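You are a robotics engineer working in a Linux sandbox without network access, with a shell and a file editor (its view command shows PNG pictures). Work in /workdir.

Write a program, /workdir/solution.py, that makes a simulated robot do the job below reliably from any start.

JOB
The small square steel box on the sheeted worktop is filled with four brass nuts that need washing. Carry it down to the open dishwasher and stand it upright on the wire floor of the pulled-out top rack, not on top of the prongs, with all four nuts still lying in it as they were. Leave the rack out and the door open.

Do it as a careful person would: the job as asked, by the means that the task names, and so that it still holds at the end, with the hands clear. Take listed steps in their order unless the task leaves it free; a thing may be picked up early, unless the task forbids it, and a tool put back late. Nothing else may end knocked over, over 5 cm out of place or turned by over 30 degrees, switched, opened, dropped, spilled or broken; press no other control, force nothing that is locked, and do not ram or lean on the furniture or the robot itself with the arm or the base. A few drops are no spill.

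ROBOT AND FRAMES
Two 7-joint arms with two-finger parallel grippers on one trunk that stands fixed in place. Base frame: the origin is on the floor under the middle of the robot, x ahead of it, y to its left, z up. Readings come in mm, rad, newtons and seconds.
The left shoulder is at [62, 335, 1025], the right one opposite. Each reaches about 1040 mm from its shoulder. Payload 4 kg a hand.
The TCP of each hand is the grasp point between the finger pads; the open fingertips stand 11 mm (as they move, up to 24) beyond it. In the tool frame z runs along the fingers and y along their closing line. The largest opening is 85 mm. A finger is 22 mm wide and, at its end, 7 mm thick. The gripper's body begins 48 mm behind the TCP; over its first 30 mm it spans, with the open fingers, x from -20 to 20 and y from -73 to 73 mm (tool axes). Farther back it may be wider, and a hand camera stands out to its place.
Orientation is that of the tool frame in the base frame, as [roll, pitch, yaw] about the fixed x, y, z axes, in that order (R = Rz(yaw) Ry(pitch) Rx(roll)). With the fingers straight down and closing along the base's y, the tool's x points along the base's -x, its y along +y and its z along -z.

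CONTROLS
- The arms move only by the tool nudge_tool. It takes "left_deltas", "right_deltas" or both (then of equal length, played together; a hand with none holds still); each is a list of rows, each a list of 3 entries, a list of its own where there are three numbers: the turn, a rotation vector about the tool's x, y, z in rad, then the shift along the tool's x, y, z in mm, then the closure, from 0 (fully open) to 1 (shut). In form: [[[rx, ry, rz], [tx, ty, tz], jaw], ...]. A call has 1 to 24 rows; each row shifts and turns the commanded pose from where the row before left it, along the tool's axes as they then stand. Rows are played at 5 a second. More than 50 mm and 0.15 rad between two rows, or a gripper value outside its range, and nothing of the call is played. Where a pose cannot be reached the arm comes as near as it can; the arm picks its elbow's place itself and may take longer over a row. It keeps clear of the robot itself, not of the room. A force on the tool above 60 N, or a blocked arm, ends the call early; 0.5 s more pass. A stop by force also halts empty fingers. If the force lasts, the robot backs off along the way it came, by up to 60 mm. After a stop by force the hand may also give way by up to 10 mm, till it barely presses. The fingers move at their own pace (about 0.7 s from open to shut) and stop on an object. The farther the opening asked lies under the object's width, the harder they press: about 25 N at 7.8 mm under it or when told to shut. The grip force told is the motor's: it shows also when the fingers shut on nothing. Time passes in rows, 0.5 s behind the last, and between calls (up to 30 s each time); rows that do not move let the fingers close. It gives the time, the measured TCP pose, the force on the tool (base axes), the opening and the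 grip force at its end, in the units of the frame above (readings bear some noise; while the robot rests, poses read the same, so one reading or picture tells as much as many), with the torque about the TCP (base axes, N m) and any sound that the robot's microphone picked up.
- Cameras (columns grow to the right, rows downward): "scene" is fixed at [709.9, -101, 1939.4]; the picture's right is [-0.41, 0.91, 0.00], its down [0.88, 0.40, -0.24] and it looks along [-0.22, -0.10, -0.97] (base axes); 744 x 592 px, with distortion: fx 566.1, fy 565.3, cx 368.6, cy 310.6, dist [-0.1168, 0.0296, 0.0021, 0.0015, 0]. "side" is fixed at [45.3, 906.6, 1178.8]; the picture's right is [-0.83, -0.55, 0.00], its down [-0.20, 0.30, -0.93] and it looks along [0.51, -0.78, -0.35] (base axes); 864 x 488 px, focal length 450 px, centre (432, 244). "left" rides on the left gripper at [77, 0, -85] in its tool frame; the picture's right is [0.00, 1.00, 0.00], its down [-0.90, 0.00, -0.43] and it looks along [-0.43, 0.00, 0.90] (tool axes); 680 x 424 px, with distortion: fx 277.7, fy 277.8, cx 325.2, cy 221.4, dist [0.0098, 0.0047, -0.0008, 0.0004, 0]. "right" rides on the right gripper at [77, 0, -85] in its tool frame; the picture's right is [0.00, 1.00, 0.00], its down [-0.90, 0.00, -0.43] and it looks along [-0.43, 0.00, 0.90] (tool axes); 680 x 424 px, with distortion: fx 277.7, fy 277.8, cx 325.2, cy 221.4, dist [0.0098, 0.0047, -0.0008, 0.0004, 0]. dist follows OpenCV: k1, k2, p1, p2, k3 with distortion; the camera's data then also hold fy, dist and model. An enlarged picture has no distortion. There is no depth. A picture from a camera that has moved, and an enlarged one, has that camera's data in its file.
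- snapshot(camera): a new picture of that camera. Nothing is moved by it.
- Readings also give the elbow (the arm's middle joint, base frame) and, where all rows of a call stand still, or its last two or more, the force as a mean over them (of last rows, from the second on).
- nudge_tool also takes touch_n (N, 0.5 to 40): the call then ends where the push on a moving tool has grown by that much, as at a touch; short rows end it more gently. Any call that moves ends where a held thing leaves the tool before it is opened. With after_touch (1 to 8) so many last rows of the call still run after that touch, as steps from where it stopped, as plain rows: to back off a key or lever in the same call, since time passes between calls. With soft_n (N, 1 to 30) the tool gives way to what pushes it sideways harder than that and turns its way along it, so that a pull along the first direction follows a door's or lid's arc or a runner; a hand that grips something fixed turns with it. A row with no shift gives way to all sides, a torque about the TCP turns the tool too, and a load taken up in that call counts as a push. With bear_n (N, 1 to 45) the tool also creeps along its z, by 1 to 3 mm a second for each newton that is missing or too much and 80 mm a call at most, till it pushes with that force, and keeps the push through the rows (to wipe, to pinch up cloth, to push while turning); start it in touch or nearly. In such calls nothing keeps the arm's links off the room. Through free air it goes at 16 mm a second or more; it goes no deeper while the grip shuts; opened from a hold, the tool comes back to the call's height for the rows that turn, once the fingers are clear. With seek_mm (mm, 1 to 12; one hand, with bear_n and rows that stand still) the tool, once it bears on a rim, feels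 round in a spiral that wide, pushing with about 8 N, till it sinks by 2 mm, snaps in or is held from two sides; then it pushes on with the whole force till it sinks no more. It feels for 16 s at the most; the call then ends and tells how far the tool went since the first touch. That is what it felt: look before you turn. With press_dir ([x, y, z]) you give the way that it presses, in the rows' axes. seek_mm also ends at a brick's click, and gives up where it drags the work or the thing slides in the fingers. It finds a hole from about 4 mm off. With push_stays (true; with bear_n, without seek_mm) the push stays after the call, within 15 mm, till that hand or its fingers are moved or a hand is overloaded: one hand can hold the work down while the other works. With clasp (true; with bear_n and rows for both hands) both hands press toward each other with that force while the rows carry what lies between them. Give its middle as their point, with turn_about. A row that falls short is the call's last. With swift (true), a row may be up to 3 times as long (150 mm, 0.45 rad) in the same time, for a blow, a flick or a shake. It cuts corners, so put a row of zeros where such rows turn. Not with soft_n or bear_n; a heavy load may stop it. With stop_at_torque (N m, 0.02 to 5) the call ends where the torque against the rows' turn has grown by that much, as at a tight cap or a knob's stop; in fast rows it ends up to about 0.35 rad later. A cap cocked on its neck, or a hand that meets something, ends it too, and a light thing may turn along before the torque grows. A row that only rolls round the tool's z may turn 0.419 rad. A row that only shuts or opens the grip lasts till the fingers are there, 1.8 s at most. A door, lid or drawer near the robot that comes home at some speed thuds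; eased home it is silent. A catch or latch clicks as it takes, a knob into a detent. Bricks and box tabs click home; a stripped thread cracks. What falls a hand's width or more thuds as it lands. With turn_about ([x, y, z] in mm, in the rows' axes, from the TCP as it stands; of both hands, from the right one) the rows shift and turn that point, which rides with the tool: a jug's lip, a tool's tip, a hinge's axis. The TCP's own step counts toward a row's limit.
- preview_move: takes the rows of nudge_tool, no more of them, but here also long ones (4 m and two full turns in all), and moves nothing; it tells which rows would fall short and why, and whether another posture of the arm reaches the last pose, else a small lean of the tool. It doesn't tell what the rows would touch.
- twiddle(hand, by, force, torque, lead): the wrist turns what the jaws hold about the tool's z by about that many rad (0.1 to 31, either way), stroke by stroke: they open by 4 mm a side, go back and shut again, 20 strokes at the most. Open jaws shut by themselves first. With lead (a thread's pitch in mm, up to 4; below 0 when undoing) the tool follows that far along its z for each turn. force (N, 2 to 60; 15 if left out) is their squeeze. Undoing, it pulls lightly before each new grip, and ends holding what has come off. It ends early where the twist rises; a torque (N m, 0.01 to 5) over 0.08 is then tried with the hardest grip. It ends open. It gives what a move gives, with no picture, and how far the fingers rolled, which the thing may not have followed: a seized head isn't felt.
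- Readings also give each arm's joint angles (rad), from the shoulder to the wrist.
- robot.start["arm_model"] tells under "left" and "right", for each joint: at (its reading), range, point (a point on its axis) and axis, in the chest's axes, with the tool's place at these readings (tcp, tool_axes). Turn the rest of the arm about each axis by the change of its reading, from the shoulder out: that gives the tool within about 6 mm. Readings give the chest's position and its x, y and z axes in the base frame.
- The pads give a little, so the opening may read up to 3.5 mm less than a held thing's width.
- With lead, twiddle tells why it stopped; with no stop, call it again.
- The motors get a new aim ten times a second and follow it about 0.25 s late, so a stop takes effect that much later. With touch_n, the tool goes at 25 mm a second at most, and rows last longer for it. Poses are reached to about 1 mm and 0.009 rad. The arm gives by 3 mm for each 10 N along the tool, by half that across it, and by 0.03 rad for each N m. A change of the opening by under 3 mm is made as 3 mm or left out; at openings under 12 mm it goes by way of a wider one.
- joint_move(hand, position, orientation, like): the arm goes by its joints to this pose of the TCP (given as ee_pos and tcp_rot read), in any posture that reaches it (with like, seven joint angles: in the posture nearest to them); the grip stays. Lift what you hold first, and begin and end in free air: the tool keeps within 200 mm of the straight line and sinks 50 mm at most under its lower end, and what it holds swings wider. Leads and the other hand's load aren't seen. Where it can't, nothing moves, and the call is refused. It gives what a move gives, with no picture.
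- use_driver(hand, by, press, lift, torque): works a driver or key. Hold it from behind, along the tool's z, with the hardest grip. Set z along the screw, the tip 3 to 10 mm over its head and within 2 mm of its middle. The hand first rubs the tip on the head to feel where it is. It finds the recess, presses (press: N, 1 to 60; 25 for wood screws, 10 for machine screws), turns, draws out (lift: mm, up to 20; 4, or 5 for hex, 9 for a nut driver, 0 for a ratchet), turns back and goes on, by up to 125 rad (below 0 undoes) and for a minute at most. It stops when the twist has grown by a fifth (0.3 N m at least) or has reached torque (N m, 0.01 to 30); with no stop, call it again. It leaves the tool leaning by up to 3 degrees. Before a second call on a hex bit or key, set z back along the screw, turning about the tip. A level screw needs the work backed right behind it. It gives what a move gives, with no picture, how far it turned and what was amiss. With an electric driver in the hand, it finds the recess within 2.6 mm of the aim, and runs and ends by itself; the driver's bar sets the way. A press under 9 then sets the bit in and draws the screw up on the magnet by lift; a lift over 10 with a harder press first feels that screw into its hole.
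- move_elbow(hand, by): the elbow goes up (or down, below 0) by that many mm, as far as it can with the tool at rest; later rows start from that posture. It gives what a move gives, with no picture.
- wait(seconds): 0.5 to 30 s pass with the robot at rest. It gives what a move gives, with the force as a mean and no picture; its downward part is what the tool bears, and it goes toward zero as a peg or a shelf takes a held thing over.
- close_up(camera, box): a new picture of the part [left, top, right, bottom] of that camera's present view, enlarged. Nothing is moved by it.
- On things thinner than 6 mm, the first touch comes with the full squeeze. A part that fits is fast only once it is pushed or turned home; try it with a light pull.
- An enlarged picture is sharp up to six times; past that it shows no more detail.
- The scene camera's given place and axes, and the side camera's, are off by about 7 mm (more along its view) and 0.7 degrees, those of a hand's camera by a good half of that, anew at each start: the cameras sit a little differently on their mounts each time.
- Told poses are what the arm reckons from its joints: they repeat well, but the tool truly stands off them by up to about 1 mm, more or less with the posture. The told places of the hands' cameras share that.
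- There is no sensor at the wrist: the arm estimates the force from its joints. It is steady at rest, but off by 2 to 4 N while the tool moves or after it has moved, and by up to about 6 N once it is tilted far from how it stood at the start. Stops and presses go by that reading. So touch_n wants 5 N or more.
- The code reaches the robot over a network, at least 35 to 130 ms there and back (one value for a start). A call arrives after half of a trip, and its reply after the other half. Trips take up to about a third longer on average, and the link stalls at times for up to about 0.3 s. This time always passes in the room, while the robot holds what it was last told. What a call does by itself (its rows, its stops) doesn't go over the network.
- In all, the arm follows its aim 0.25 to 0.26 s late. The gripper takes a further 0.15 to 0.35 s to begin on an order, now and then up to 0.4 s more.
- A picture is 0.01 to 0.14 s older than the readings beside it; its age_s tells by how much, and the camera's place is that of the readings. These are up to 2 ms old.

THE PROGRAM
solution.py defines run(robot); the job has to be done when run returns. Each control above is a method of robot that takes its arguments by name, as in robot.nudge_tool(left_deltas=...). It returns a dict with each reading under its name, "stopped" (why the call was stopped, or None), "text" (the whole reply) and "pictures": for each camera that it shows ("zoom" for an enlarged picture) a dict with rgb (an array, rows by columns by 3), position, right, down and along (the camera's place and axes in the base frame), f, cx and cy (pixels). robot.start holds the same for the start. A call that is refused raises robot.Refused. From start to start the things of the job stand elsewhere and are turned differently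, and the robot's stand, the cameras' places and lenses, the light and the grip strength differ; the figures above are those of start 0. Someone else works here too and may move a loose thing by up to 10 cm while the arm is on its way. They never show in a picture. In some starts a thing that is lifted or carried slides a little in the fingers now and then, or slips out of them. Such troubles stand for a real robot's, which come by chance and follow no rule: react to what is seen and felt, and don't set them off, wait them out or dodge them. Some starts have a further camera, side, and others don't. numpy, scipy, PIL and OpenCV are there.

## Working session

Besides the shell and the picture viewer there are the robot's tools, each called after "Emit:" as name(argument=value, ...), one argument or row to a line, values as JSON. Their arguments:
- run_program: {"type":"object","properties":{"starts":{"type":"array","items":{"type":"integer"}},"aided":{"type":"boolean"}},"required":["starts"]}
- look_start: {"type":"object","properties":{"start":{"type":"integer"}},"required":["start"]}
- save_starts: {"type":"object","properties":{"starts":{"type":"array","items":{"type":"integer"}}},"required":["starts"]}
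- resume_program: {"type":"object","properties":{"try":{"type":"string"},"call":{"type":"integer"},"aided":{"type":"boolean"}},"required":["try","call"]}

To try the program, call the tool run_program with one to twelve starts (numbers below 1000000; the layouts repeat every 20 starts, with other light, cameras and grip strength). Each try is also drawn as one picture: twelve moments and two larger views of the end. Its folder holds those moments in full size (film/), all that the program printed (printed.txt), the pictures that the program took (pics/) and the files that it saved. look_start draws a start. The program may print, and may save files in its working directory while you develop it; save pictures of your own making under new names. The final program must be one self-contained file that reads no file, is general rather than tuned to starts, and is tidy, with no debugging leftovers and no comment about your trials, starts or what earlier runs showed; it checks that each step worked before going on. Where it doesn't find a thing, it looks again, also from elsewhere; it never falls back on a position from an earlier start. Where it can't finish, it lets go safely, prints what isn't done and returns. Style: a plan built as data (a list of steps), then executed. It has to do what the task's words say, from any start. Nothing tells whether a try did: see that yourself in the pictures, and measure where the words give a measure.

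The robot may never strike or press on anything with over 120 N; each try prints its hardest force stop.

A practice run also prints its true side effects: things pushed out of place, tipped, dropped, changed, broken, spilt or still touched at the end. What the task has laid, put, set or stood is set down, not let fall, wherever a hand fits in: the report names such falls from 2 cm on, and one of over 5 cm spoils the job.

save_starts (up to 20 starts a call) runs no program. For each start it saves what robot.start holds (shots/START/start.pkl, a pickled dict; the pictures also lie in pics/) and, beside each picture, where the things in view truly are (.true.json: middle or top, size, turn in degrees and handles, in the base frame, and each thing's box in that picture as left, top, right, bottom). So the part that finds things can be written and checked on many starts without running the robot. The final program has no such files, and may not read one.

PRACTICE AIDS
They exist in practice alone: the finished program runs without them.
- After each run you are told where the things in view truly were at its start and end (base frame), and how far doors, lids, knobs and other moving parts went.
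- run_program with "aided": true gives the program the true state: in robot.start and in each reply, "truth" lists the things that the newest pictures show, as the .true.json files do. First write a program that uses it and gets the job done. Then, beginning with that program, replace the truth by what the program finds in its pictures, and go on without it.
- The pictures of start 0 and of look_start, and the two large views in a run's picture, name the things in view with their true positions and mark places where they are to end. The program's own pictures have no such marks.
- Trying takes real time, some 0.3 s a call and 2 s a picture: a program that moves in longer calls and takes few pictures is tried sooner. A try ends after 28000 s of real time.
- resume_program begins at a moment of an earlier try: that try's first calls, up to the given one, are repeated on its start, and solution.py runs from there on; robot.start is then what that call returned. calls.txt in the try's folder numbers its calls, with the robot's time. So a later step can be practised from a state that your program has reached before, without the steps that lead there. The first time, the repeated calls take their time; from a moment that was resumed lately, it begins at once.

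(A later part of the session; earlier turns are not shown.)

Emit:
run_program(
  starts=[10,19,3],
  aided=true,
)

```text
start 10: the program ran to its end; ended at 142 s after 67 calls; force stops 0; side effects: none; picture: runs/017_start10/film.png
truly, at the start (base frame, mm): steel back box middle [513.0, -201.0, 929.0], turned -45.0 degrees; top dishwasher rack floor top [520.0, 236.0, 485.0], turned -135.0 degrees; brass cap nut middle [493.0, -201.0, 923.0], turned -45.0 degrees; brass cap nut middle [513.0, -182.0, 923.0], turned -45.0 degrees; brass cap nut middle [513.0, -221.0, 923.0], turned -45.0 degrees; brass cap nut middle [533.0, -201.0, 923.0], turned -45.0 degrees; paint tin handle middle [757.0, -70.0, 1081.0], turned to -0.0 degrees (shut -100.0, open 100.0); paint tin middle [757.0, -70.0, 984.0], turned -37.0 degrees
truly, at the end (base frame, mm): steel back box middle [337.0, 191.0, 502.0], turned 135.0 degrees; top dishwasher rack floor top [520.0, 236.0, 485.0], turned -135.0 degrees
truly, parts that move: paint tin handle turns from -100 (shut) to 100 (open) degrees: -0 at the start, -0 to -0 on the way, -0 at the end; top dishwasher rack slides from 0 (shut) to 410 (open) mm: 410 at the start, 410 to 410 on the way, 410 at the end; dehumidifier power switch turns from -12 (shut) to 12 (open) degrees: -12 at the start, -12 to -12 on the way, -12 at the end; dishwasher door turns from 0 (shut) to 88 (open) degrees: 88 at the start, 88 to 88 on the way, 88 at the end
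mode 3990
grip [ 0.6 -0.   2.2] lean 0.8  [512.2, -201.6, 932.5] [0.0, -1.4, 1.3]
grip [0.7 0.5 7.1] lean -0.0  [449.3, -118.3, 973.9] [1.1, -2.8, -1.5]
Setback in the step to carry the box toward the worktop's edge: the box slid down to the fingertips.
grip [ 0.4 -0.2  1.3] lean -0.3  [449.3, -118.7, 937.2] [0.3, -0.8, 1.3]
grip [1.1 0.3 2. ] lean -1.0  [449.3, -118.5, 978.3] [-0.2, -0.9, -1.0]
grip [1.  0.5 2.3] lean -1.2  [335.4, 192.6, 539.6] [-1.0, -0.9, 0.3]
grip [1.1 0.3 2.5] lean -1.3  [336.3, 191.7, 506.4] [-0.3, -1.2, 0.8]
Setback in the step to check that the box stands level: forced.
grip [0.1 0.  2. ] lean 5.9  [336.3, 189.9, 505.6] [-0.4, -2.0, 2.0]
grip [0.7 0.2 3.1] lean 6.4  [335.7, 190.5, 538.6] [0.1, -2.6, -0.4]
grip [0.4 0.3 2.8] lean 6.9  [338.3, 189.8, 506.7] [0.0, -1.6, 0.2]
Done: the box stands on the rack's floor with all its nuts lying in it.

start 19: the program ran to its end; ended at 141 s after 67 calls; force stops 0; side effects: none; picture: runs/017_start19/film.png
truly, at the start (base frame, mm): steel back box middle [683.0, -230.0, 929.0], turned -45.0 degrees; top dishwasher rack floor top [662.0, 236.0, 485.0], turned -135.0 degrees; dehumidifier fan dial middle [446.0, -615.0, 811.0], turned to 0.0 degrees (shut 0.0, open 90.0); dehumidifier power switch middle [510.0, -538.0, 803.0], turned to -12.0 degrees (shut -12.0, open 12.0)
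truly, at the end (base frame, mm): steel back box middle [479.0, 193.0, 502.0], turned 44.0 degrees; top dishwasher rack floor top [662.0, 236.0, 485.0], turned -135.0 degrees
truly, parts that move: dehumidifier fan dial turns from 0 (shut) to 90 (open) degrees: 0 at the start, 0 to 0 on the way, 0 at the end; dehumidifier power switch turns from -12 (shut) to 12 (open) degrees: -12 at the start, -12 to -12 on the way, -12 at the end; top dishwasher rack slides from 0 (shut) to 410 (open) mm: 410 at the start, 409.9 to 410 on the way, 409.9 at the end; paint tin handle turns from -100 (shut) to 100 (open) degrees: -0 at the start, -0 to -0 on the way, -0 at the end; dishwasher door turns from 0 (shut) to 88 (open) degrees: 88 at the start, 88 to 88 on the way, 88 at the end
mode 3338
grip [ 0.7 -0.7  2. ] lean 20.6  [682.4, -231.2, 932.1] [-0.1, -1.4, -1.1]
grip [ 0.6 -0.4  2.9] lean 20.3  [591.9, -117.7, 975.1] [-0.5, -0.5, -1.8]
Setback in the step to carry the box toward the worktop's edge: the box slid down to the fingertips.
grip [0.5 0.4 1.8] lean 12.5  [591.4, -117.3, 937.1] [-0.7, -0.4, -1.4]
grip [ 2.9 -0.8  2.1] lean 12.3  [590.9, -117.0, 978.5] [-1.4, -0.4, -2.8]
grip [ 1.5 -0.2  3.6] lean 12.0  [474.5, 190.2, 537.7] [0.9, -2.0, -1.1]
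grip [1.2 0.2 3.3] lean 11.9  [480.2, 193.2, 506.6] [0.3, -1.7, -0.4]
Setback in the step to check that the box stands level: forced.
grip [ 0.8 -0.7  2. ] lean -14.6  [479.6, 191.6, 505.4] [-0.8, -0.5, 1.3]
grip [ 0.  -0.5  2.2] lean -15.6  [479.2, 191.3, 538.5] [-1.4, -0.3, -2.8]
grip [-0.4 -0.7  2.9] lean -16.2  [477.9, 193.4, 506.5] [0.2, -0.9, -1.7]
Done: the box stands on the rack's floor with all its nuts lying in it.

start 3: the program ran to its end; ended at 218 s after 106 calls; force stops 0; side effects: none; picture: runs/017_start3/film.png
truly, at the start (base frame, mm): steel back box middle [665.0, -212.0, 929.0], turned -45.0 degrees; top dishwasher rack floor top [626.0, 272.0, 485.0], turned -135.0 degrees; dehumidifier fan dial middle [410.0, -580.0, 811.0], turned to 0.0 degrees (shut 0.0, open 90.0); dehumidifier power switch middle [474.0, -502.0, 803.0], turned to -12.0 degrees (shut -12.0, open 12.0)
truly, at the end (base frame, mm): steel back box middle [443.0, 225.0, 502.0], turned -45.0 degrees; top dishwasher rack floor top [626.0, 272.0, 485.0], turned -135.0 degrees
truly, parts that move: dehumidifier fan dial turns from 0 (shut) to 90 (open) degrees: 0 at the start, 0 to 0 on the way, 0 at the end; dehumidifier power switch turns from -12 (shut) to 12 (open) degrees: -12 at the start, -12 to -12 on the way, -12 at the end; top dishwasher rack slides from 0 (shut) to 410 (open) mm: 410 at the start, 410 to 410 on the way, 410 at the end; paint tin handle turns from -100 (shut) to 100 (open) degrees: -0 at the start, -0 to -0 on the way, -0 at the end; dishwasher door turns from 0 (shut) to 88 (open) degrees: 88 at the start, 88 to 88 on the way, 88 at the end
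mode 3508
grip [-0.6  0.2  2.8] lean 20.3  [664.0, -213.6, 931.9] [0.6, 0.0, 3.2]
Setback in the step to carry the box toward the worktop's edge: the box slipped out of the fingers.
grip [ 0.5 -0.5  1.6] lean -12.2  [621.5, -147.7, 934.1] [3.1, -0.3, 4.0]
Setback in the step to lift the box: the box slipped out of the fingers.
grip [0.5 0.1 2.3] lean -12.5  [620.8, -152.6, 934.8] [3.2, -1.9, 3.9]
Setback in the step to lift the box: the box slipped out of the fingers.
grip [0.2 0.3 2. ] lean -13.6  [619.5, -155.2, 934.8] [2.6, -0.1, 3.0]
grip [-0.4 -0.1  4. ] lean -12.5  [557.7, -80.9, 975.1] [3.6, -2.4, 0.0]
Setback in the step to carry the box toward the worktop's edge: the box slid down to the fingertips.
grip [-0.9  0.2  2.6] lean 12.3  [556.9, -83.0, 938.3] [0.2, 0.3, 3.5]
grip [0.7 0.3 2.5] lean 12.1  [557.0, -80.6, 979.0] [0.9, -1.4, 0.6]
grip [ 2.7  0.1 13.4] lean 7.5  [443.8, 228.0, 538.2] [2.5, 0.6, 2.5]
grip [ 3.1  0.5 13.6] lean 7.9  [442.3, 228.8, 517.7] [2.6, -1.0, 3.0]
Setback in the step to check that the box stands level: forced.
grip [0.9 0.4 1.7] lean -14.5  [442.4, 226.7, 505.7] [1.9, 1.7, 3.3]
grip [0.4 0.6 2.7] lean -15.3  [442.3, 228.1, 538.0] [2.0, -0.6, 1.3]
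grip [0.4 0.2 2.4] lean -15.3  [442.6, 226.9, 506.9] [3.1, -1.8, 1.5]
Done: the box stands on the rack's floor with all its nuts lying in it.
```

```bash
cd /workdir && cat dev/final.py dev/far.py > solution.py && python -c "import solution"
```

```text
(no output)
```

Emit:
run_program(
  starts=[0,10,19,27],
  aided=true,
)

```text
start 0: the program ran to its end; ended at 124 s after 58 calls; force stops 0; side effects: none; picture: runs/018_start0/film.png
truly, at the start (base frame, mm): steel back box middle [668.0, -286.0, 929.0], turned -45.0 degrees; top dishwasher rack floor top [626.0, 201.0, 485.0], turned -135.0 degrees; dehumidifier fan dial middle [410.0, -650.0, 811.0], turned to 0.0 degrees (shut 0.0, open 90.0); dehumidifier power switch middle [474.0, -573.0, 803.0], turned to -12.0 degrees (shut -12.0, open 12.0)
truly, at the end (base frame, mm): steel back box middle [441.0, 158.0, 502.0], turned -45.0 degrees; top dishwasher rack floor top [626.0, 201.0, 485.0], turned -135.0 degrees
truly, parts that move: dehumidifier fan dial turns from 0 (shut) to 90 (open) degrees: 0 at the start, 0 to 0 on the way, 0 at the end; dehumidifier power switch turns from -12 (shut) to 12 (open) degrees: -12 at the start, -12 to -12 on the way, -12 at the end; top dishwasher rack slides from 0 (shut) to 410 (open) mm: 410 at the start, 410 to 410 on the way, 410 at the end; paint tin handle turns from -100 (shut) to 100 (open) degrees: -0 at the start, -0 to -0 on the way, -0 at the end; dishwasher door turns from 0 (shut) to 88 (open) degrees: 88 at the start, 88 to 88 on the way, 88 at the end
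pre []
[([762.0, -285.0, 929.0], -10.0)]
grip [-0.1 -0.3  2.8] lean -14.9 True [762.1, -286.1, 933.9] -10 [0.044, 0.878, -0.117, 0.89, 0.176, 1.145, -0.344]
grip [-2.9  0.6 14.5] lean -9.4 True [555.1, -154.7, 975.3] -45 [0.546, 0.51, 0.098, 1.447, 0.225, 1.117, -1.339]
grip [-2.7  0.1 18.4] lean -8.8 True [443.5, 155.1, 537.5] -45 [0.995, 1.443, 0.031, 0.97, 0.188, 0.77, -1.911]
grip [-4.2 -0.3 18.3] lean -9.1 True [443.3, 156.4, 522.8] -45 [0.988, 1.477, 0.028, 0.942, 0.178, 0.761, -1.909]
Done: the box stands on the rack's floor with all its nuts lying in it.

start 10: the program ran to its end; ended at 156 s after 69 calls; force stops 0; side effects: none; picture: runs/018_start10/film.png
truly, at the start (base frame, mm): steel back box middle [513.0, -201.0, 929.0], turned -45.0 degrees; top dishwasher rack floor top [520.0, 236.0, 485.0], turned -135.0 degrees; brass cap nut middle [493.0, -201.0, 923.0], turned -45.0 degrees; brass cap nut middle [513.0, -182.0, 923.0], turned -45.0 degrees; brass cap nut middle [513.0, -221.0, 923.0], turned -45.0 degrees; brass cap nut middle [533.0, -201.0, 923.0], turned -45.0 degrees; paint tin handle middle [757.0, -70.0, 1081.0], turned to -0.0 degrees (shut -100.0, open 100.0); paint tin middle [757.0, -70.0, 984.0], turned -37.0 degrees
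truly, at the end (base frame, mm): steel back box middle [336.0, 193.0, 502.0], turned 44.0 degrees; top dishwasher rack floor top [520.0, 236.0, 485.0], turned -135.0 degrees
truly, parts that move: paint tin handle turns from -100 (shut) to 100 (open) degrees: -0 at the start, -0 to -0 on the way, -0 at the end; top dishwasher rack slides from 0 (shut) to 410 (open) mm: 410 at the start, 410 to 410 on the way, 410 at the end; dehumidifier power switch turns from -12 (shut) to 12 (open) degrees: -12 at the start, -12 to -12 on the way, -12 at the end; paint tin handle turns from -100 (shut) to 100 (open) degrees: -0 at the start, -0 to -0 on the way, -0 at the end; paint tin handle turns from -100 (shut) to 100 (open) degrees: -0 at the start, -0 to -0 on the way, -0 at the end; dishwasher door turns from 0 (shut) to 88 (open) degrees: 88 at the start, 88 to 88 on the way, 88 at the end
pre []
[([614.0, -201.0, 931.0], 14.0)]
grip [0.4 0.2 1.8] lean -3.0 True [613.9, -201.3, 934.6] -76 [0.201, 0.702, -0.051, 1.203, 0.035, 1.236, -1.58]
Setback in the step to carry the box toward the worktop's edge: the box slipped out of the fingers.
grip [-0.8 -0.   2.6] lean -2.6 True [558.3, -173.6, 935.8] -67 [0.237, 0.599, -0.108, 1.393, 0.065, 1.154, -1.517]
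grip [-0.2  0.2  3. ] lean -1.6 True [450.0, -118.7, 978.4] -45 [0.379, 0.386, -0.204, 1.613, 0.129, 1.145, -1.407]
grip [-0.3  0.2  2.8] lean -1.8 True [336.5, 191.0, 538.2] -45 [1.031, 1.384, -0.133, 1.155, 0.279, 0.627, -2.068]
grip [-0.5  0.1  2.8] lean -1.7 True [336.7, 192.8, 506.2] -46 [1.031, 1.459, -0.133, 1.086, 0.262, 0.627, -2.058]
Done: the box stands on the rack's floor with all its nuts lying in it.

start 19: the program ran to its end; ended at 129 s after 58 calls; force stops 0; side effects: none; picture: runs/018_start19/film.png
truly, at the start (base frame, mm): steel back box middle [683.0, -230.0, 929.0], turned -45.0 degrees; top dishwasher rack floor top [662.0, 236.0, 485.0], turned -135.0 degrees; dehumidifier fan dial middle [446.0, -615.0, 811.0], turned to 0.0 degrees (shut 0.0, open 90.0); dehumidifier power switch middle [510.0, -538.0, 803.0], turned to -12.0 degrees (shut -12.0, open 12.0)
truly, at the end (base frame, mm): steel back box middle [478.0, 192.0, 502.0], turned -45.0 degrees; top dishwasher rack floor top [662.0, 236.0, 485.0], turned -135.0 degrees
truly, parts that move: dehumidifier fan dial turns from 0 (shut) to 90 (open) degrees: 0 at the start, 0 to 0 on the way, 0 at the end; dehumidifier power switch turns from -12 (shut) to 12 (open) degrees: -12 at the start, -12 to -12 on the way, -12 at the end; top dishwasher rack slides from 0 (shut) to 410 (open) mm: 410 at the start, 410 to 410 on the way, 410 at the end; paint tin handle turns from -100 (shut) to 100 (open) degrees: -0 at the start, -0 to -0 on the way, -0 at the end; dishwasher door turns from 0 (shut) to 88 (open) degrees: 88 at the start, 88 to 88 on the way, 88 at the end
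pre []
[([771.0, -184.0, 931.0], -20.0)]
grip [-0.2 -0.5  2.7] lean -15.5 True [771.2, -184.8, 933.5] -20 [0.246, 0.993, -0.045, 0.646, 0.185, 1.316, -0.651]
grip [-0.7  0.   3.1] lean -15.9 True [590.7, -119.1, 976.4] -45 [0.576, 0.616, 0.105, 1.258, 0.216, 1.199, -1.349]
grip [-1.  -0.   3.2] lean -16.9 True [477.3, 190.6, 537.5] -45 [1.042, 1.602, 0.101, 0.562, 0.194, 1.054, -1.93]
grip [-1.4  0.1  3.2] lean -17.2 True [479.4, 192.3, 505.4] -45 [1.038, 1.71, 0.108, 0.407, 0.187, 1.108, -1.923]
Done: the box stands on the rack's floor with all its nuts lying in it.

start 27: the program ran to its end; ended at 137 s after 58 calls; force stops 0; side effects: none; picture: runs/018_start27/film.png
truly, at the start (base frame, mm): steel back box middle [636.0, -183.0, 929.0], turned -45.0 degrees; top dishwasher rack floor top [626.0, 272.0, 485.0], turned -135.0 degrees; brass cap nut middle [616.0, -183.0, 923.0], turned -45.0 degrees; brass cap nut middle [636.0, -203.0, 923.0], turned -45.0 degrees; brass cap nut middle [636.0, -163.0, 923.0], turned -45.0 degrees; brass cap nut middle [656.0, -183.0, 923.0], turned -45.0 degrees
truly, at the end (base frame, mm): steel back box middle [442.0, 228.0, 502.0], turned -45.0 degrees; top dishwasher rack floor top [626.0, 272.0, 485.0], turned -135.0 degrees
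truly, parts that move: top dishwasher rack slides from 0 (shut) to 410 (open) mm: 410 at the start, 410 to 410 on the way, 410 at the end; paint tin handle turns from -100 (shut) to 100 (open) degrees: -0 at the start, -0 to -0 on the way, -0 at the end; dehumidifier power switch turns from -12 (shut) to 12 (open) degrees: -12 at the start, -12 to -12 on the way, -12 at the end; dishwasher door turns from 0 (shut) to 88 (open) degrees: 88 at the start, 88 to 88 on the way, 88 at the end
pre []
[([723.0, -137.0, 932.0], 6.0)]
grip [ 0.3 -0.1  2.4] lean -15.9 True [722.0, -136.8, 935.3] 6 [0.197, 0.848, -0.26, 0.97, 0.286, 1.114, -0.349]
grip [-2.1  0.1  8.5] lean -15.7 True [556.9, -78.3, 977.3] -45 [0.614, 0.599, -0.003, 1.285, 0.291, 1.222, -1.499]
grip [-2.7 -0.3  7.4] lean -16.4 True [443.6, 231.0, 538.8] -45 [1.093, 1.686, 0.028, 0.346, 0.253, 1.204, -1.983]
grip [-2.6  0.2  8.3] lean -16.3 True [442.0, 230.6, 513.5] -45 [1.096, 1.778, 0.035, 0.208, 0.248, 1.253, -1.977]
Done: the box stands on the rack's floor with all its nuts lying in it.
```

```bash
cd /workdir && cp dev/final.py solution.py && python -c "import solution" && md5sum solution.py && grep -c "truth\|_run = run" solution.py; sed -n 398,500p solution.py
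```

```text
44e6589ae16011a417b39a634af5e276  solution.py
0
            image = sample(shade, view.plane(frame.shifted((height + rise) * Z), shifts[-1] + grid[-1], step))
            wire += cv2.matchTemplate(wire_evidence(image, gap), long, cv2.TM_CCORR)
            wire += cv2.matchTemplate(wire_evidence(image.T.copy(), gap), cross, cv2.TM_CCORR).T
        if wire.max() > most_wire:
            best, most_wire = frame * level([*shifts[list(peak(wire))], 0], 0), wire.max()
    return best


# ---------------------------------------------------------------- the arm

class Route:
    """A smooth curve from the first pose to the last, drawn toward those between."""

    def __init__(self, poses, speed):
        self.poses = poses
        self.shares = np.linspace(0, 1, 25)
        stops = [self.pose_at(share) for share in self.shares]
        steps = [max(here.distance(there) * ROWS_PER_SECOND / speed, np.linalg.norm(here.turn_to(there)) / TURN_PER_ROW)
                 for here, there in zip(stops, stops[1:])]
        self.rows_so_far = np.cumsum([0, *steps])

    def pose_at(self, share):
        poses = self.poses
        while len(poses) > 1:
            poses = [here.toward(there, share) for here, there in zip(poses, poses[1:])]
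        return poses[0]

    def legs(self):
        """The poses to pass, one a row, in as many legs as the calls need; each begins and ends softly."""
        total = max(2, int(np.ceil(1.35 * self.rows_so_far[-1])))
        legs = -(-total // ROWS_PER_CALL)
        count = -(-total // legs)
        order = np.arange(count)
        pace = np.minimum(np.minimum(order + 1, count - order), 0.25 * count + 1)
        for leg in range(legs):
            done = self.rows_so_far[-1] * (leg + pace.cumsum() / pace.sum()) / legs
            yield [self.pose_at(share) for share in np.interp(done, self.rows_so_far, self.shares)]


class Arm:
    """The right arm with its camera and its latest readings."""

    def __init__(self, robot):
        self.robot = robot
        self.readings = robot.start
        self.closure = OPEN
        self.mount = np.zeros(6)

    @property
    def tool(self):
        return Pose(np.array(self.readings["right_ee_pos"], float),
                    Rotation.from_euler("xyz", self.readings["right_tcp_rot"]).as_matrix())

    @property
    def holding(self):
        return self.closure == SHUT and abs(self.readings["right_opening"] - BOX_WIDTH) < 5

    def take_posture(self, hand, posture):
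        self.readings = self.robot.joint_move(hand=hand, **posture)
        if np.linalg.norm(np.subtract(self.readings[f"{hand}_ee_pos"], posture["position"])) > 20:
            raise Setback(f"the {hand} hand did not arrive")

    def play(self, rows, **guard):
        """Plays the rows and tells whether something stopped them."""
        was_holding = self.holding
        self.readings = self.robot.nudge_tool(right_deltas=rows, **guard)
        if was_holding and not self.holding:
            self.closure = OPEN
            raise BoxAstray("the box slipped out of the fingers")
        return bool(self.readings["stopped"])

    def move(self, goal, speed, corner=None, **guard):
        """Goes to goal, straight or in a curve just inside a corner."""
        bend = [] if corner is None else [corner, corner]
        for stops in Route([self.tool, *bend, goal], speed).legs():
            rows = [[here.turn_to(there).tolist(), here.inverse()(there.place).tolist(), self.closure]
                    for here, there in zip([self.tool, *stops], stops)]
            if self.play(rows, **guard):
                raise Setback("the hand met something on its way")
        if self.tool.distance(goal) > 10:
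            raise Setback("the hand did not arrive")

    def rise_clear(self):
        """Draws the hand back till it is clear of what stands on the worktop or in the rack."""
        missing = floor_under(self.tool) + CLEARANCE - self.tool.place[2]
        if missing > 5:
            self.move(self.tool.backed_off(missing), SLOW)

    def feel_down(self, depth):
        """Sinks by up to depth and tells whether it met support."""
        step = [[0, 0, 0], (-TOUCH_STEP * Z @ self.tool.axes).tolist(), self.closure]
        count = int(np.ceil(depth / TOUCH_STEP))
        return any(self.play([step] * min(ROWS_PER_CALL, count - done), touch_n=TOUCH_FORCE)
                   for done in range(0, count, ROWS_PER_CALL))

    def set_fingers(self, closure):
        self.closure = closure
        self.play([[[0, 0, 0], [0, 0, 0], closure]] * 2)

    def look(self, calibrate=False):
        picture = self.robot.snapshot(camera="right")["pictures"]["right"]
        if calibrate:
            mount = measure_mount(picture, self.tool)
```

Emit:
run_program(
  starts=[100,101,102,103,104,105,106,107,108,109,110,111],
)

```text
start 100: the program ran to its end; ended at 83 s after 31 calls; force stops 0; side effects: none; picture: runs/019_start100/film.png
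truly, at the start (base frame, mm): steel back box middle [668.0, -286.0, 929.0], turned -45.0 degrees; top dishwasher rack floor top [626.0, 201.0, 485.0], turned -135.0 degrees; brass cap nut middle [649.0, -286.0, 923.0], turned -45.0 degrees; brass cap nut middle [668.0, -266.0, 923.0], turned -45.0 degrees; brass cap nut middle [668.0, -306.0, 923.0], turned -45.0 degrees; brass cap nut middle [688.0, -286.0, 923.0], turned -45.0 degrees
truly, at the end (base frame, mm): steel back box middle [443.0, 157.0, 502.0], turned 44.0 degrees; top dishwasher rack floor top [626.0, 201.0, 485.0], turned -135.0 degrees
truly, parts that move: top dishwasher rack slides from 0 (shut) to 410 (open) mm: 410 at the start, 410 to 410 on the way, 410 at the end; paint tin handle turns from -100 (shut) to 100 (open) degrees: -0 at the start, -0 to -0 on the way, -0 at the end; dehumidifier power switch turns from -12 (shut) to 12 (open) degrees: -12 at the start, -12 to -12 on the way, -12 at the end; dishwasher door turns from 0 (shut) to 88 (open) degrees: 88 at the start, 88 to 88 on the way, 88 at the end
Done: the box stands on the rack's floor with all its nuts lying in it.

start 101: the program ran to its end; ended at 107 s after 46 calls; force stops 0; side effects: none; picture: runs/019_start101/film.png
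truly, at the start (base frame, mm): steel back box middle [627.0, -245.0, 929.0], turned -45.0 degrees; top dishwasher rack floor top [591.0, 236.0, 485.0], turned -135.0 degrees; brass cap nut middle [608.0, -245.0, 923.0], turned -45.0 degrees; brass cap nut middle [627.0, -225.0, 923.0], turned -45.0 degrees; brass cap nut middle [627.0, -265.0, 923.0], turned -45.0 degrees; brass cap nut middle [647.0, -245.0, 923.0], turned -45.0 degrees; paint tin handle middle [871.0, -114.0, 1081.0], turned to -0.0 degrees (shut -100.0, open 100.0)
truly, at the end (base frame, mm): steel back box middle [407.0, 192.0, 502.0], turned 135.0 degrees; top dishwasher rack floor top [591.0, 236.0, 485.0], turned -135.0 degrees
truly, parts that move: paint tin handle turns from -100 (shut) to 100 (open) degrees: -0 at the start, -0 to -0 on the way, -0 at the end; top dishwasher rack slides from 0 (shut) to 410 (open) mm: 410 at the start, 410 to 410 on the way, 410 at the end; dehumidifier power switch turns from -12 (shut) to 12 (open) degrees: -12 at the start, -12 to -12 on the way, -12 at the end; dishwasher door turns from 0 (shut) to 88 (open) degrees: 88 at the start, 88 to 88 on the way, 88 at the end
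Setback in the step to carry the box toward the worktop's edge: the box slid down to the fingertips.
Done: the box stands on the rack's floor with all its nuts lying in it.

start 102: the program ran to its end; ended at 84 s after 31 calls; force stops 0; side effects: none; picture: runs/019_start102/film.png
truly, at the start (base frame, mm): steel back box middle [587.0, -276.0, 929.0], turned -45.0 degrees; top dishwasher rack floor top [591.0, 166.0, 485.0], turned -135.0 degrees; brass cap nut middle [567.0, -276.0, 923.0], turned -45.0 degrees; brass cap nut middle [587.0, -256.0, 923.0], turned -45.0 degrees; brass cap nut middle [587.0, -295.0, 923.0], turned -45.0 degrees; brass cap nut middle [607.0, -276.0, 923.0], turned -45.0 degrees; paint tin handle middle [831.0, -145.0, 1081.0], turned to -0.0 degrees (shut -100.0, open 100.0); paint tin middle [831.0, -145.0, 984.0], turned -37.0 degrees
truly, at the end (base frame, mm): steel back box middle [407.0, 121.0, 502.0], turned 45.0 degrees; top dishwasher rack floor top [591.0, 166.0, 485.0], turned -135.0 degrees
truly, parts that move: paint tin handle turns from -100 (shut) to 100 (open) degrees: -0 at the start, -0 to -0 on the way, -0 at the end; top dishwasher rack slides from 0 (shut) to 410 (open) mm: 410 at the start, 410 to 410 on the way, 410 at the end; dehumidifier power switch turns from -12 (shut) to 12 (open) degrees: -12 at the start, -12 to -12 on the way, -12 at the end; dishwasher door turns from 0 (shut) to 88 (open) degrees: 88 at the start, 88 to 88 on the way, 88 at the end
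Done: the box stands on the rack's floor with all its nuts lying in it.

start 103: the program ran to its end; ended at 70 s after 31 calls; force stops 0; side effects: none; picture: runs/019_start103/film.png
truly, at the start (base frame, mm): steel back box middle [665.0, -212.0, 929.0], turned -45.0 degrees; top dishwasher rack floor top [626.0, 272.0, 485.0], turned -135.0 degrees; dehumidifier fan dial middle [410.0, -580.0, 811.0], turned to 0.0 degrees (shut 0.0, open 90.0); dehumidifier power switch middle [474.0, -502.0, 803.0], turned to -12.0 degrees (shut -12.0, open 12.0)
truly, at the end (base frame, mm): steel back box middle [443.0, 227.0, 502.0], turned 45.0 degrees; top dishwasher rack floor top [626.0, 272.0, 485.0], turned -135.0 degrees
truly, parts that move: dehumidifier fan dial turns from 0 (shut) to 90 (open) degrees: 0 at the start, 0 to 0 on the way, 0 at the end; dehumidifier power switch turns from -12 (shut) to 12 (open) degrees: -12 at the start, -12 to -12 on the way, -12 at the end; top dishwasher rack slides from 0 (shut) to 410 (open) mm: 410 at the start, 410 to 410 on the way, 410 at the end; paint tin handle turns from -100 (shut) to 100 (open) degrees: -0 at the start, -0 to -0 on the way, -0 at the end; dishwasher door turns from 0 (shut) to 88 (open) degrees: 88 at the start, 88 to 88 on the way, 88 at the end
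Done: the box stands on the rack's floor with all its nuts lying in it.

start 104: the program ran to its end; ended at 73 s after 31 calls; force stops 0; side effects: none; picture: runs/019_start104/film.png
truly, at the start (base frame, mm): steel back box middle [620.0, -237.0, 929.0], turned -45.0 degrees; top dishwasher rack floor top [591.0, 236.0, 485.0], turned -135.0 degrees; dehumidifier fan dial middle [375.0, -615.0, 811.0], turned to 0.0 degrees (shut 0.0, open 90.0); dehumidifier power switch middle [439.0, -538.0, 803.0], turned to -12.0 degrees (shut -12.0, open 12.0)
truly, at the end (base frame, mm): steel back box middle [408.0, 192.0, 502.0], turned 45.0 degrees; top dishwasher rack floor top [591.0, 236.0, 485.0], turned -135.0 degrees
truly, parts that move: dehumidifier fan dial turns from 0 (shut) to 90 (open) degrees: 0 at the start, 0 to 0 on the way, 0 at the end; dehumidifier power switch turns from -12 (shut) to 12 (open) degrees: -12 at the start, -12 to -12 on the way, -12 at the end; top dishwasher rack slides from 0 (shut) to 410 (open) mm: 410 at the start, 410 to 410 on the way, 410 at the end; paint tin handle turns from -100 (shut) to 100 (open) degrees: -0 at the start, -0 to -0 on the way, -0 at the end; dishwasher door turns from 0 (shut) to 88 (open) degrees: 88 at the start, 88 to 88 on the way, 88 at the end
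Done: the box stands on the rack's floor with all its nuts lying in it.

start 105: the program ran to its end; ended at 71 s after 31 calls; force stops 0; side effects: none; picture: runs/019_start105/film.png
truly, at the start (base frame, mm): steel back box middle [594.0, -212.0, 929.0], turned -45.0 degrees; top dishwasher rack floor top [591.0, 236.0, 485.0], turned -135.0 degrees; dehumidifier fan dial middle [375.0, -615.0, 811.0], turned to 0.0 degrees (shut 0.0, open 90.0); dehumidifier power switch middle [439.0, -538.0, 803.0], turned to -12.0 degrees (shut -12.0, open 12.0)
truly, at the end (base frame, mm): steel back box middle [407.0, 192.0, 502.0], turned 45.0 degrees; top dishwasher rack floor top [591.0, 236.0, 485.0], turned -135.0 degrees
truly, parts that move: dehumidifier fan dial turns from 0 (shut) to 90 (open) degrees: 0 at the start, 0 to 0 on the way, 0 at the end; dehumidifier power switch turns from -12 (shut) to 12 (open) degrees: -12 at the start, -12 to -12 on the way, -12 at the end; top dishwasher rack slides from 0 (shut) to 410 (open) mm: 410 at the start, 410 to 410 on the way, 410 at the end; paint tin handle turns from -100 (shut) to 100 (open) degrees: -0 at the start, -0 to -0 on the way, -0 at the end; dishwasher door turns from 0 (shut) to 88 (open) degrees: 88 at the start, 88 to 88 on the way, 88 at the end
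Done: the box stands on the rack's floor with all its nuts lying in it.

start 106: the program ran to its end; ended at 83 s after 31 calls; force stops 0; side effects: none; picture: runs/019_start106/film.png
truly, at the start (base frame, mm): steel back box middle [595.0, -284.0, 929.0], turned -45.0 degrees; top dishwasher rack floor top [591.0, 165.0, 485.0], turned -135.0 degrees; brass cap nut middle [576.0, -284.0, 923.0], turned -45.0 degrees; brass cap nut middle [595.0, -264.0, 923.0], turned -45.0 degrees; brass cap nut middle [595.0, -304.0, 923.0], turned -45.0 degrees; brass cap nut middle [615.0, -284.0, 923.0], turned -45.0 degrees
truly, at the end (base frame, mm): steel back box middle [406.0, 121.0, 502.0], turned 44.0 degrees; top dishwasher rack floor top [591.0, 165.0, 485.0], turned -135.0 degrees
truly, parts that move: top dishwasher rack slides from 0 (shut) to 410 (open) mm: 410 at the start, 410 to 410 on the way, 410 at the end; paint tin handle turns from -100 (shut) to 100 (open) degrees: -0 at the start, -0 to -0 on the way, -0 at the end; dehumidifier power switch turns from -12 (shut) to 12 (open) degrees: -12 at the start, -12 to -12 on the way, -12 at the end; dishwasher door turns from 0 (shut) to 88 (open) degrees: 88 at the start, 88 to 88 on the way, 88 at the end
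Done: the box stands on the rack's floor with all its nuts lying in it.

start 107: the program ran to its end; ended at 72 s after 31 calls; force stops 0; side effects: none; picture: runs/019_start107/film.png
truly, at the start (base frame, mm): steel back box middle [636.0, -183.0, 929.0], turned -45.0 degrees; top dishwasher rack floor top [626.0, 272.0, 485.0], turned -135.0 degrees; dehumidifier fan dial middle [410.0, -580.0, 811.0], turned to 0.0 degrees (shut 0.0, open 90.0); dehumidifier power switch middle [474.0, -502.0, 803.0], turned to -12.0 degrees (shut -12.0, open 12.0)
truly, at the end (base frame, mm): steel back box middle [442.0, 226.0, 502.0], turned 45.0 degrees; top dishwasher rack floor top [626.0, 272.0, 485.0], turned -135.0 degrees
truly, parts that move: dehumidifier fan dial turns from 0 (shut) to 90 (open) degrees: 0 at the start, 0 to 0 on the way, 0 at the end; dehumidifier power switch turns from -12 (shut) to 12 (open) degrees: -12 at the start, -12 to -12 on the way, -12 at the end; top dishwasher rack slides from 0 (shut) to 410 (open) mm: 410 at the start, 410 to 410 on the way, 410 at the end; paint tin handle turns from -100 (shut) to 100 (open) degrees: -0 at the start, -0 to -0 on the way, -0 at the end; dishwasher door turns from 0 (shut) to 88 (open) degrees: 88 at the start, 88 to 88 on the way, 88 at the end
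Done: the box stands on the rack's floor with all its nuts lying in it.

start 108: the program ran to its end; ended at 134 s after 76 calls; force stops 0; side effects: none; picture: runs/019_start108/film.png
truly, at the start (base frame, mm): steel back box middle [573.0, -262.0, 929.0], turned -45.0 degrees; top dishwasher rack floor top [556.0, 201.0, 485.0], turned -135.0 degrees; dehumidifier fan dial middle [339.0, -651.0, 811.0], turned to 0.0 degrees (shut 0.0, open 90.0); dehumidifier power switch middle [403.0, -573.0, 803.0], turned to -12.0 degrees (shut -12.0, open 12.0); brass cap nut middle [573.0, -243.0, 923.0], turned -45.0 degrees; brass cap nut middle [554.0, -262.0, 923.0], turned -45.0 degrees
truly, at the end (base frame, mm): steel back box middle [372.0, 159.0, 502.0], turned 45.0 degrees; top dishwasher rack floor top [556.0, 201.0, 485.0], turned -135.0 degrees
truly, parts that move: dehumidifier fan dial turns from 0 (shut) to 90 (open) degrees: 0 at the start, 0 to 0 on the way, 0 at the end; dehumidifier power switch turns from -12 (shut) to 12 (open) degrees: -12 at the start, -12 to -12 on the way, -12 at the end; top dishwasher rack slides from 0 (shut) to 410 (open) mm: 410 at the start, 410 to 410 on the way, 410 at the end; paint tin handle turns from -100 (shut) to 100 (open) degrees: -0 at the start, -0 to -0 on the way, -0 at the end; dishwasher door turns from 0 (shut) to 88 (open) degrees: 88 at the start, 88 to 88 on the way, 88 at the end
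Setback in the step to lift the box: the box slipped out of the fingers.
Setback in the step to carry the box toward the worktop's edge: the box slipped out of the fingers.
Setback in the step to lift the box: the box slipped out of the fingers.
Setback in the step to lift the box: the box slipped out of the fingers.
Done: the box stands on the rack's floor with all its nuts lying in it.

start 109: the program ran to its end; ended at 71 s after 31 calls; force stops 0; side effects: none; picture: runs/019_start109/film.png
truly, at the start (base frame, mm): steel back box middle [658.0, -206.0, 929.0], turned -45.0 degrees; top dishwasher rack floor top [626.0, 272.0, 485.0], turned -135.0 degrees; dehumidifier fan dial middle [410.0, -580.0, 811.0], turned to 0.0 degrees (shut 0.0, open 90.0); dehumidifier power switch middle [474.0, -502.0, 803.0], turned to -12.0 degrees (shut -12.0, open 12.0)
truly, at the end (base frame, mm): steel back box middle [444.0, 226.0, 502.0], turned 45.0 degrees; top dishwasher rack floor top [626.0, 272.0, 485.0], turned -135.0 degrees
truly, parts that move: dehumidifier fan dial turns from 0 (shut) to 90 (open) degrees: 0 at the start, 0 to 0 on the way, 0 at the end; dehumidifier power switch turns from -12 (shut) to 12 (open) degrees: -12 at the start, -12 to -12 on the way, -12 at the end; top dishwasher rack slides from 0 (shut) to 410 (open) mm: 410 at the start, 410 to 410 on the way, 410 at the end; paint tin handle turns from -100 (shut) to 100 (open) degrees: -0 at the start, -0 to -0 on the way, -0 at the end; dishwasher door turns from 0 (shut) to 88 (open) degrees: 88 at the start, 88 to 88 on the way, 88 at the end
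Done: the box stands on the rack's floor with all its nuts lying in it.

start 110: the program ran to its end; ended at 82 s after 31 calls; force stops 0; side effects: none; picture: runs/019_start110/film.png
truly, at the start (base frame, mm): steel back box middle [513.0, -201.0, 929.0], turned -45.0 degrees; top dishwasher rack floor top [520.0, 236.0, 485.0], turned -135.0 degrees; brass cap nut middle [493.0, -201.0, 923.0], turned -45.0 degrees; brass cap nut middle [513.0, -182.0, 923.0], turned -45.0 degrees; brass cap nut middle [513.0, -221.0, 923.0], turned -45.0 degrees; brass cap nut middle [533.0, -201.0, 923.0], turned -45.0 degrees; paint tin handle middle [757.0, -70.0, 1081.0], turned to -0.0 degrees (shut -100.0, open 100.0); paint tin middle [757.0, -70.0, 984.0], turned -37.0 degrees
truly, at the end (base frame, mm): steel back box middle [338.0, 190.0, 502.0], turned 45.0 degrees; top dishwasher rack floor top [520.0, 236.0, 485.0], turned -135.0 degrees
truly, parts that move: paint tin handle turns from -100 (shut) to 100 (open) degrees: -0 at the start, -0 to -0 on the way, -0 at the end; top dishwasher rack slides from 0 (shut) to 410 (open) mm: 410 at the start, 410 to 410 on the way, 410 at the end; dehumidifier power switch turns from -12 (shut) to 12 (open) degrees: -12 at the start, -12 to -12 on the way, -12 at the end; dishwasher door turns from 0 (shut) to 88 (open) degrees: 88 at the start, 88 to 88 on the way, 88 at the end
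Done: the box stands on the rack's floor with all its nuts lying in it.

start 111: the program ran to its end; ended at 74 s after 31 calls; force stops 0; side effects: none; picture: runs/019_start111/film.png
truly, at the start (base frame, mm): steel back box middle [591.0, -279.0, 929.0], turned -45.0 degrees; top dishwasher rack floor top [556.0, 201.0, 485.0], turned -135.0 degrees; dehumidifier fan dial middle [340.0, -650.0, 811.0], turned to 0.0 degrees (shut 0.0, open 90.0); dehumidifier power switch middle [404.0, -573.0, 803.0], turned to -12.0 degrees (shut -12.0, open 12.0)
truly, at the end (base frame, mm): steel back box middle [372.0, 155.0, 502.0], turned 45.0 degrees; top dishwasher rack floor top [556.0, 201.0, 485.0], turned -135.0 degrees
truly, parts that move: dehumidifier fan dial turns from 0 (shut) to 90 (open) degrees: 0 at the start, 0 to 0 on the way, 0 at the end; dehumidifier power switch turns from -12 (shut) to 12 (open) degrees: -12 at the start, -12 to -12 on the way, -12 at the end; top dishwasher rack slides from 0 (shut) to 410 (open) mm: 410 at the start, 410 to 410 on the way, 410 at the end; paint tin handle turns from -100 (shut) to 100 (open) degrees: -0 at the start, -0 to -0 on the way, -0 at the end; dishwasher door turns from 0 (shut) to 88 (open) degrees: 88 at the start, 88 to 88 on the way, 88 at the end
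Done: the box stands on the rack's floor with all its nuts lying in it.
```

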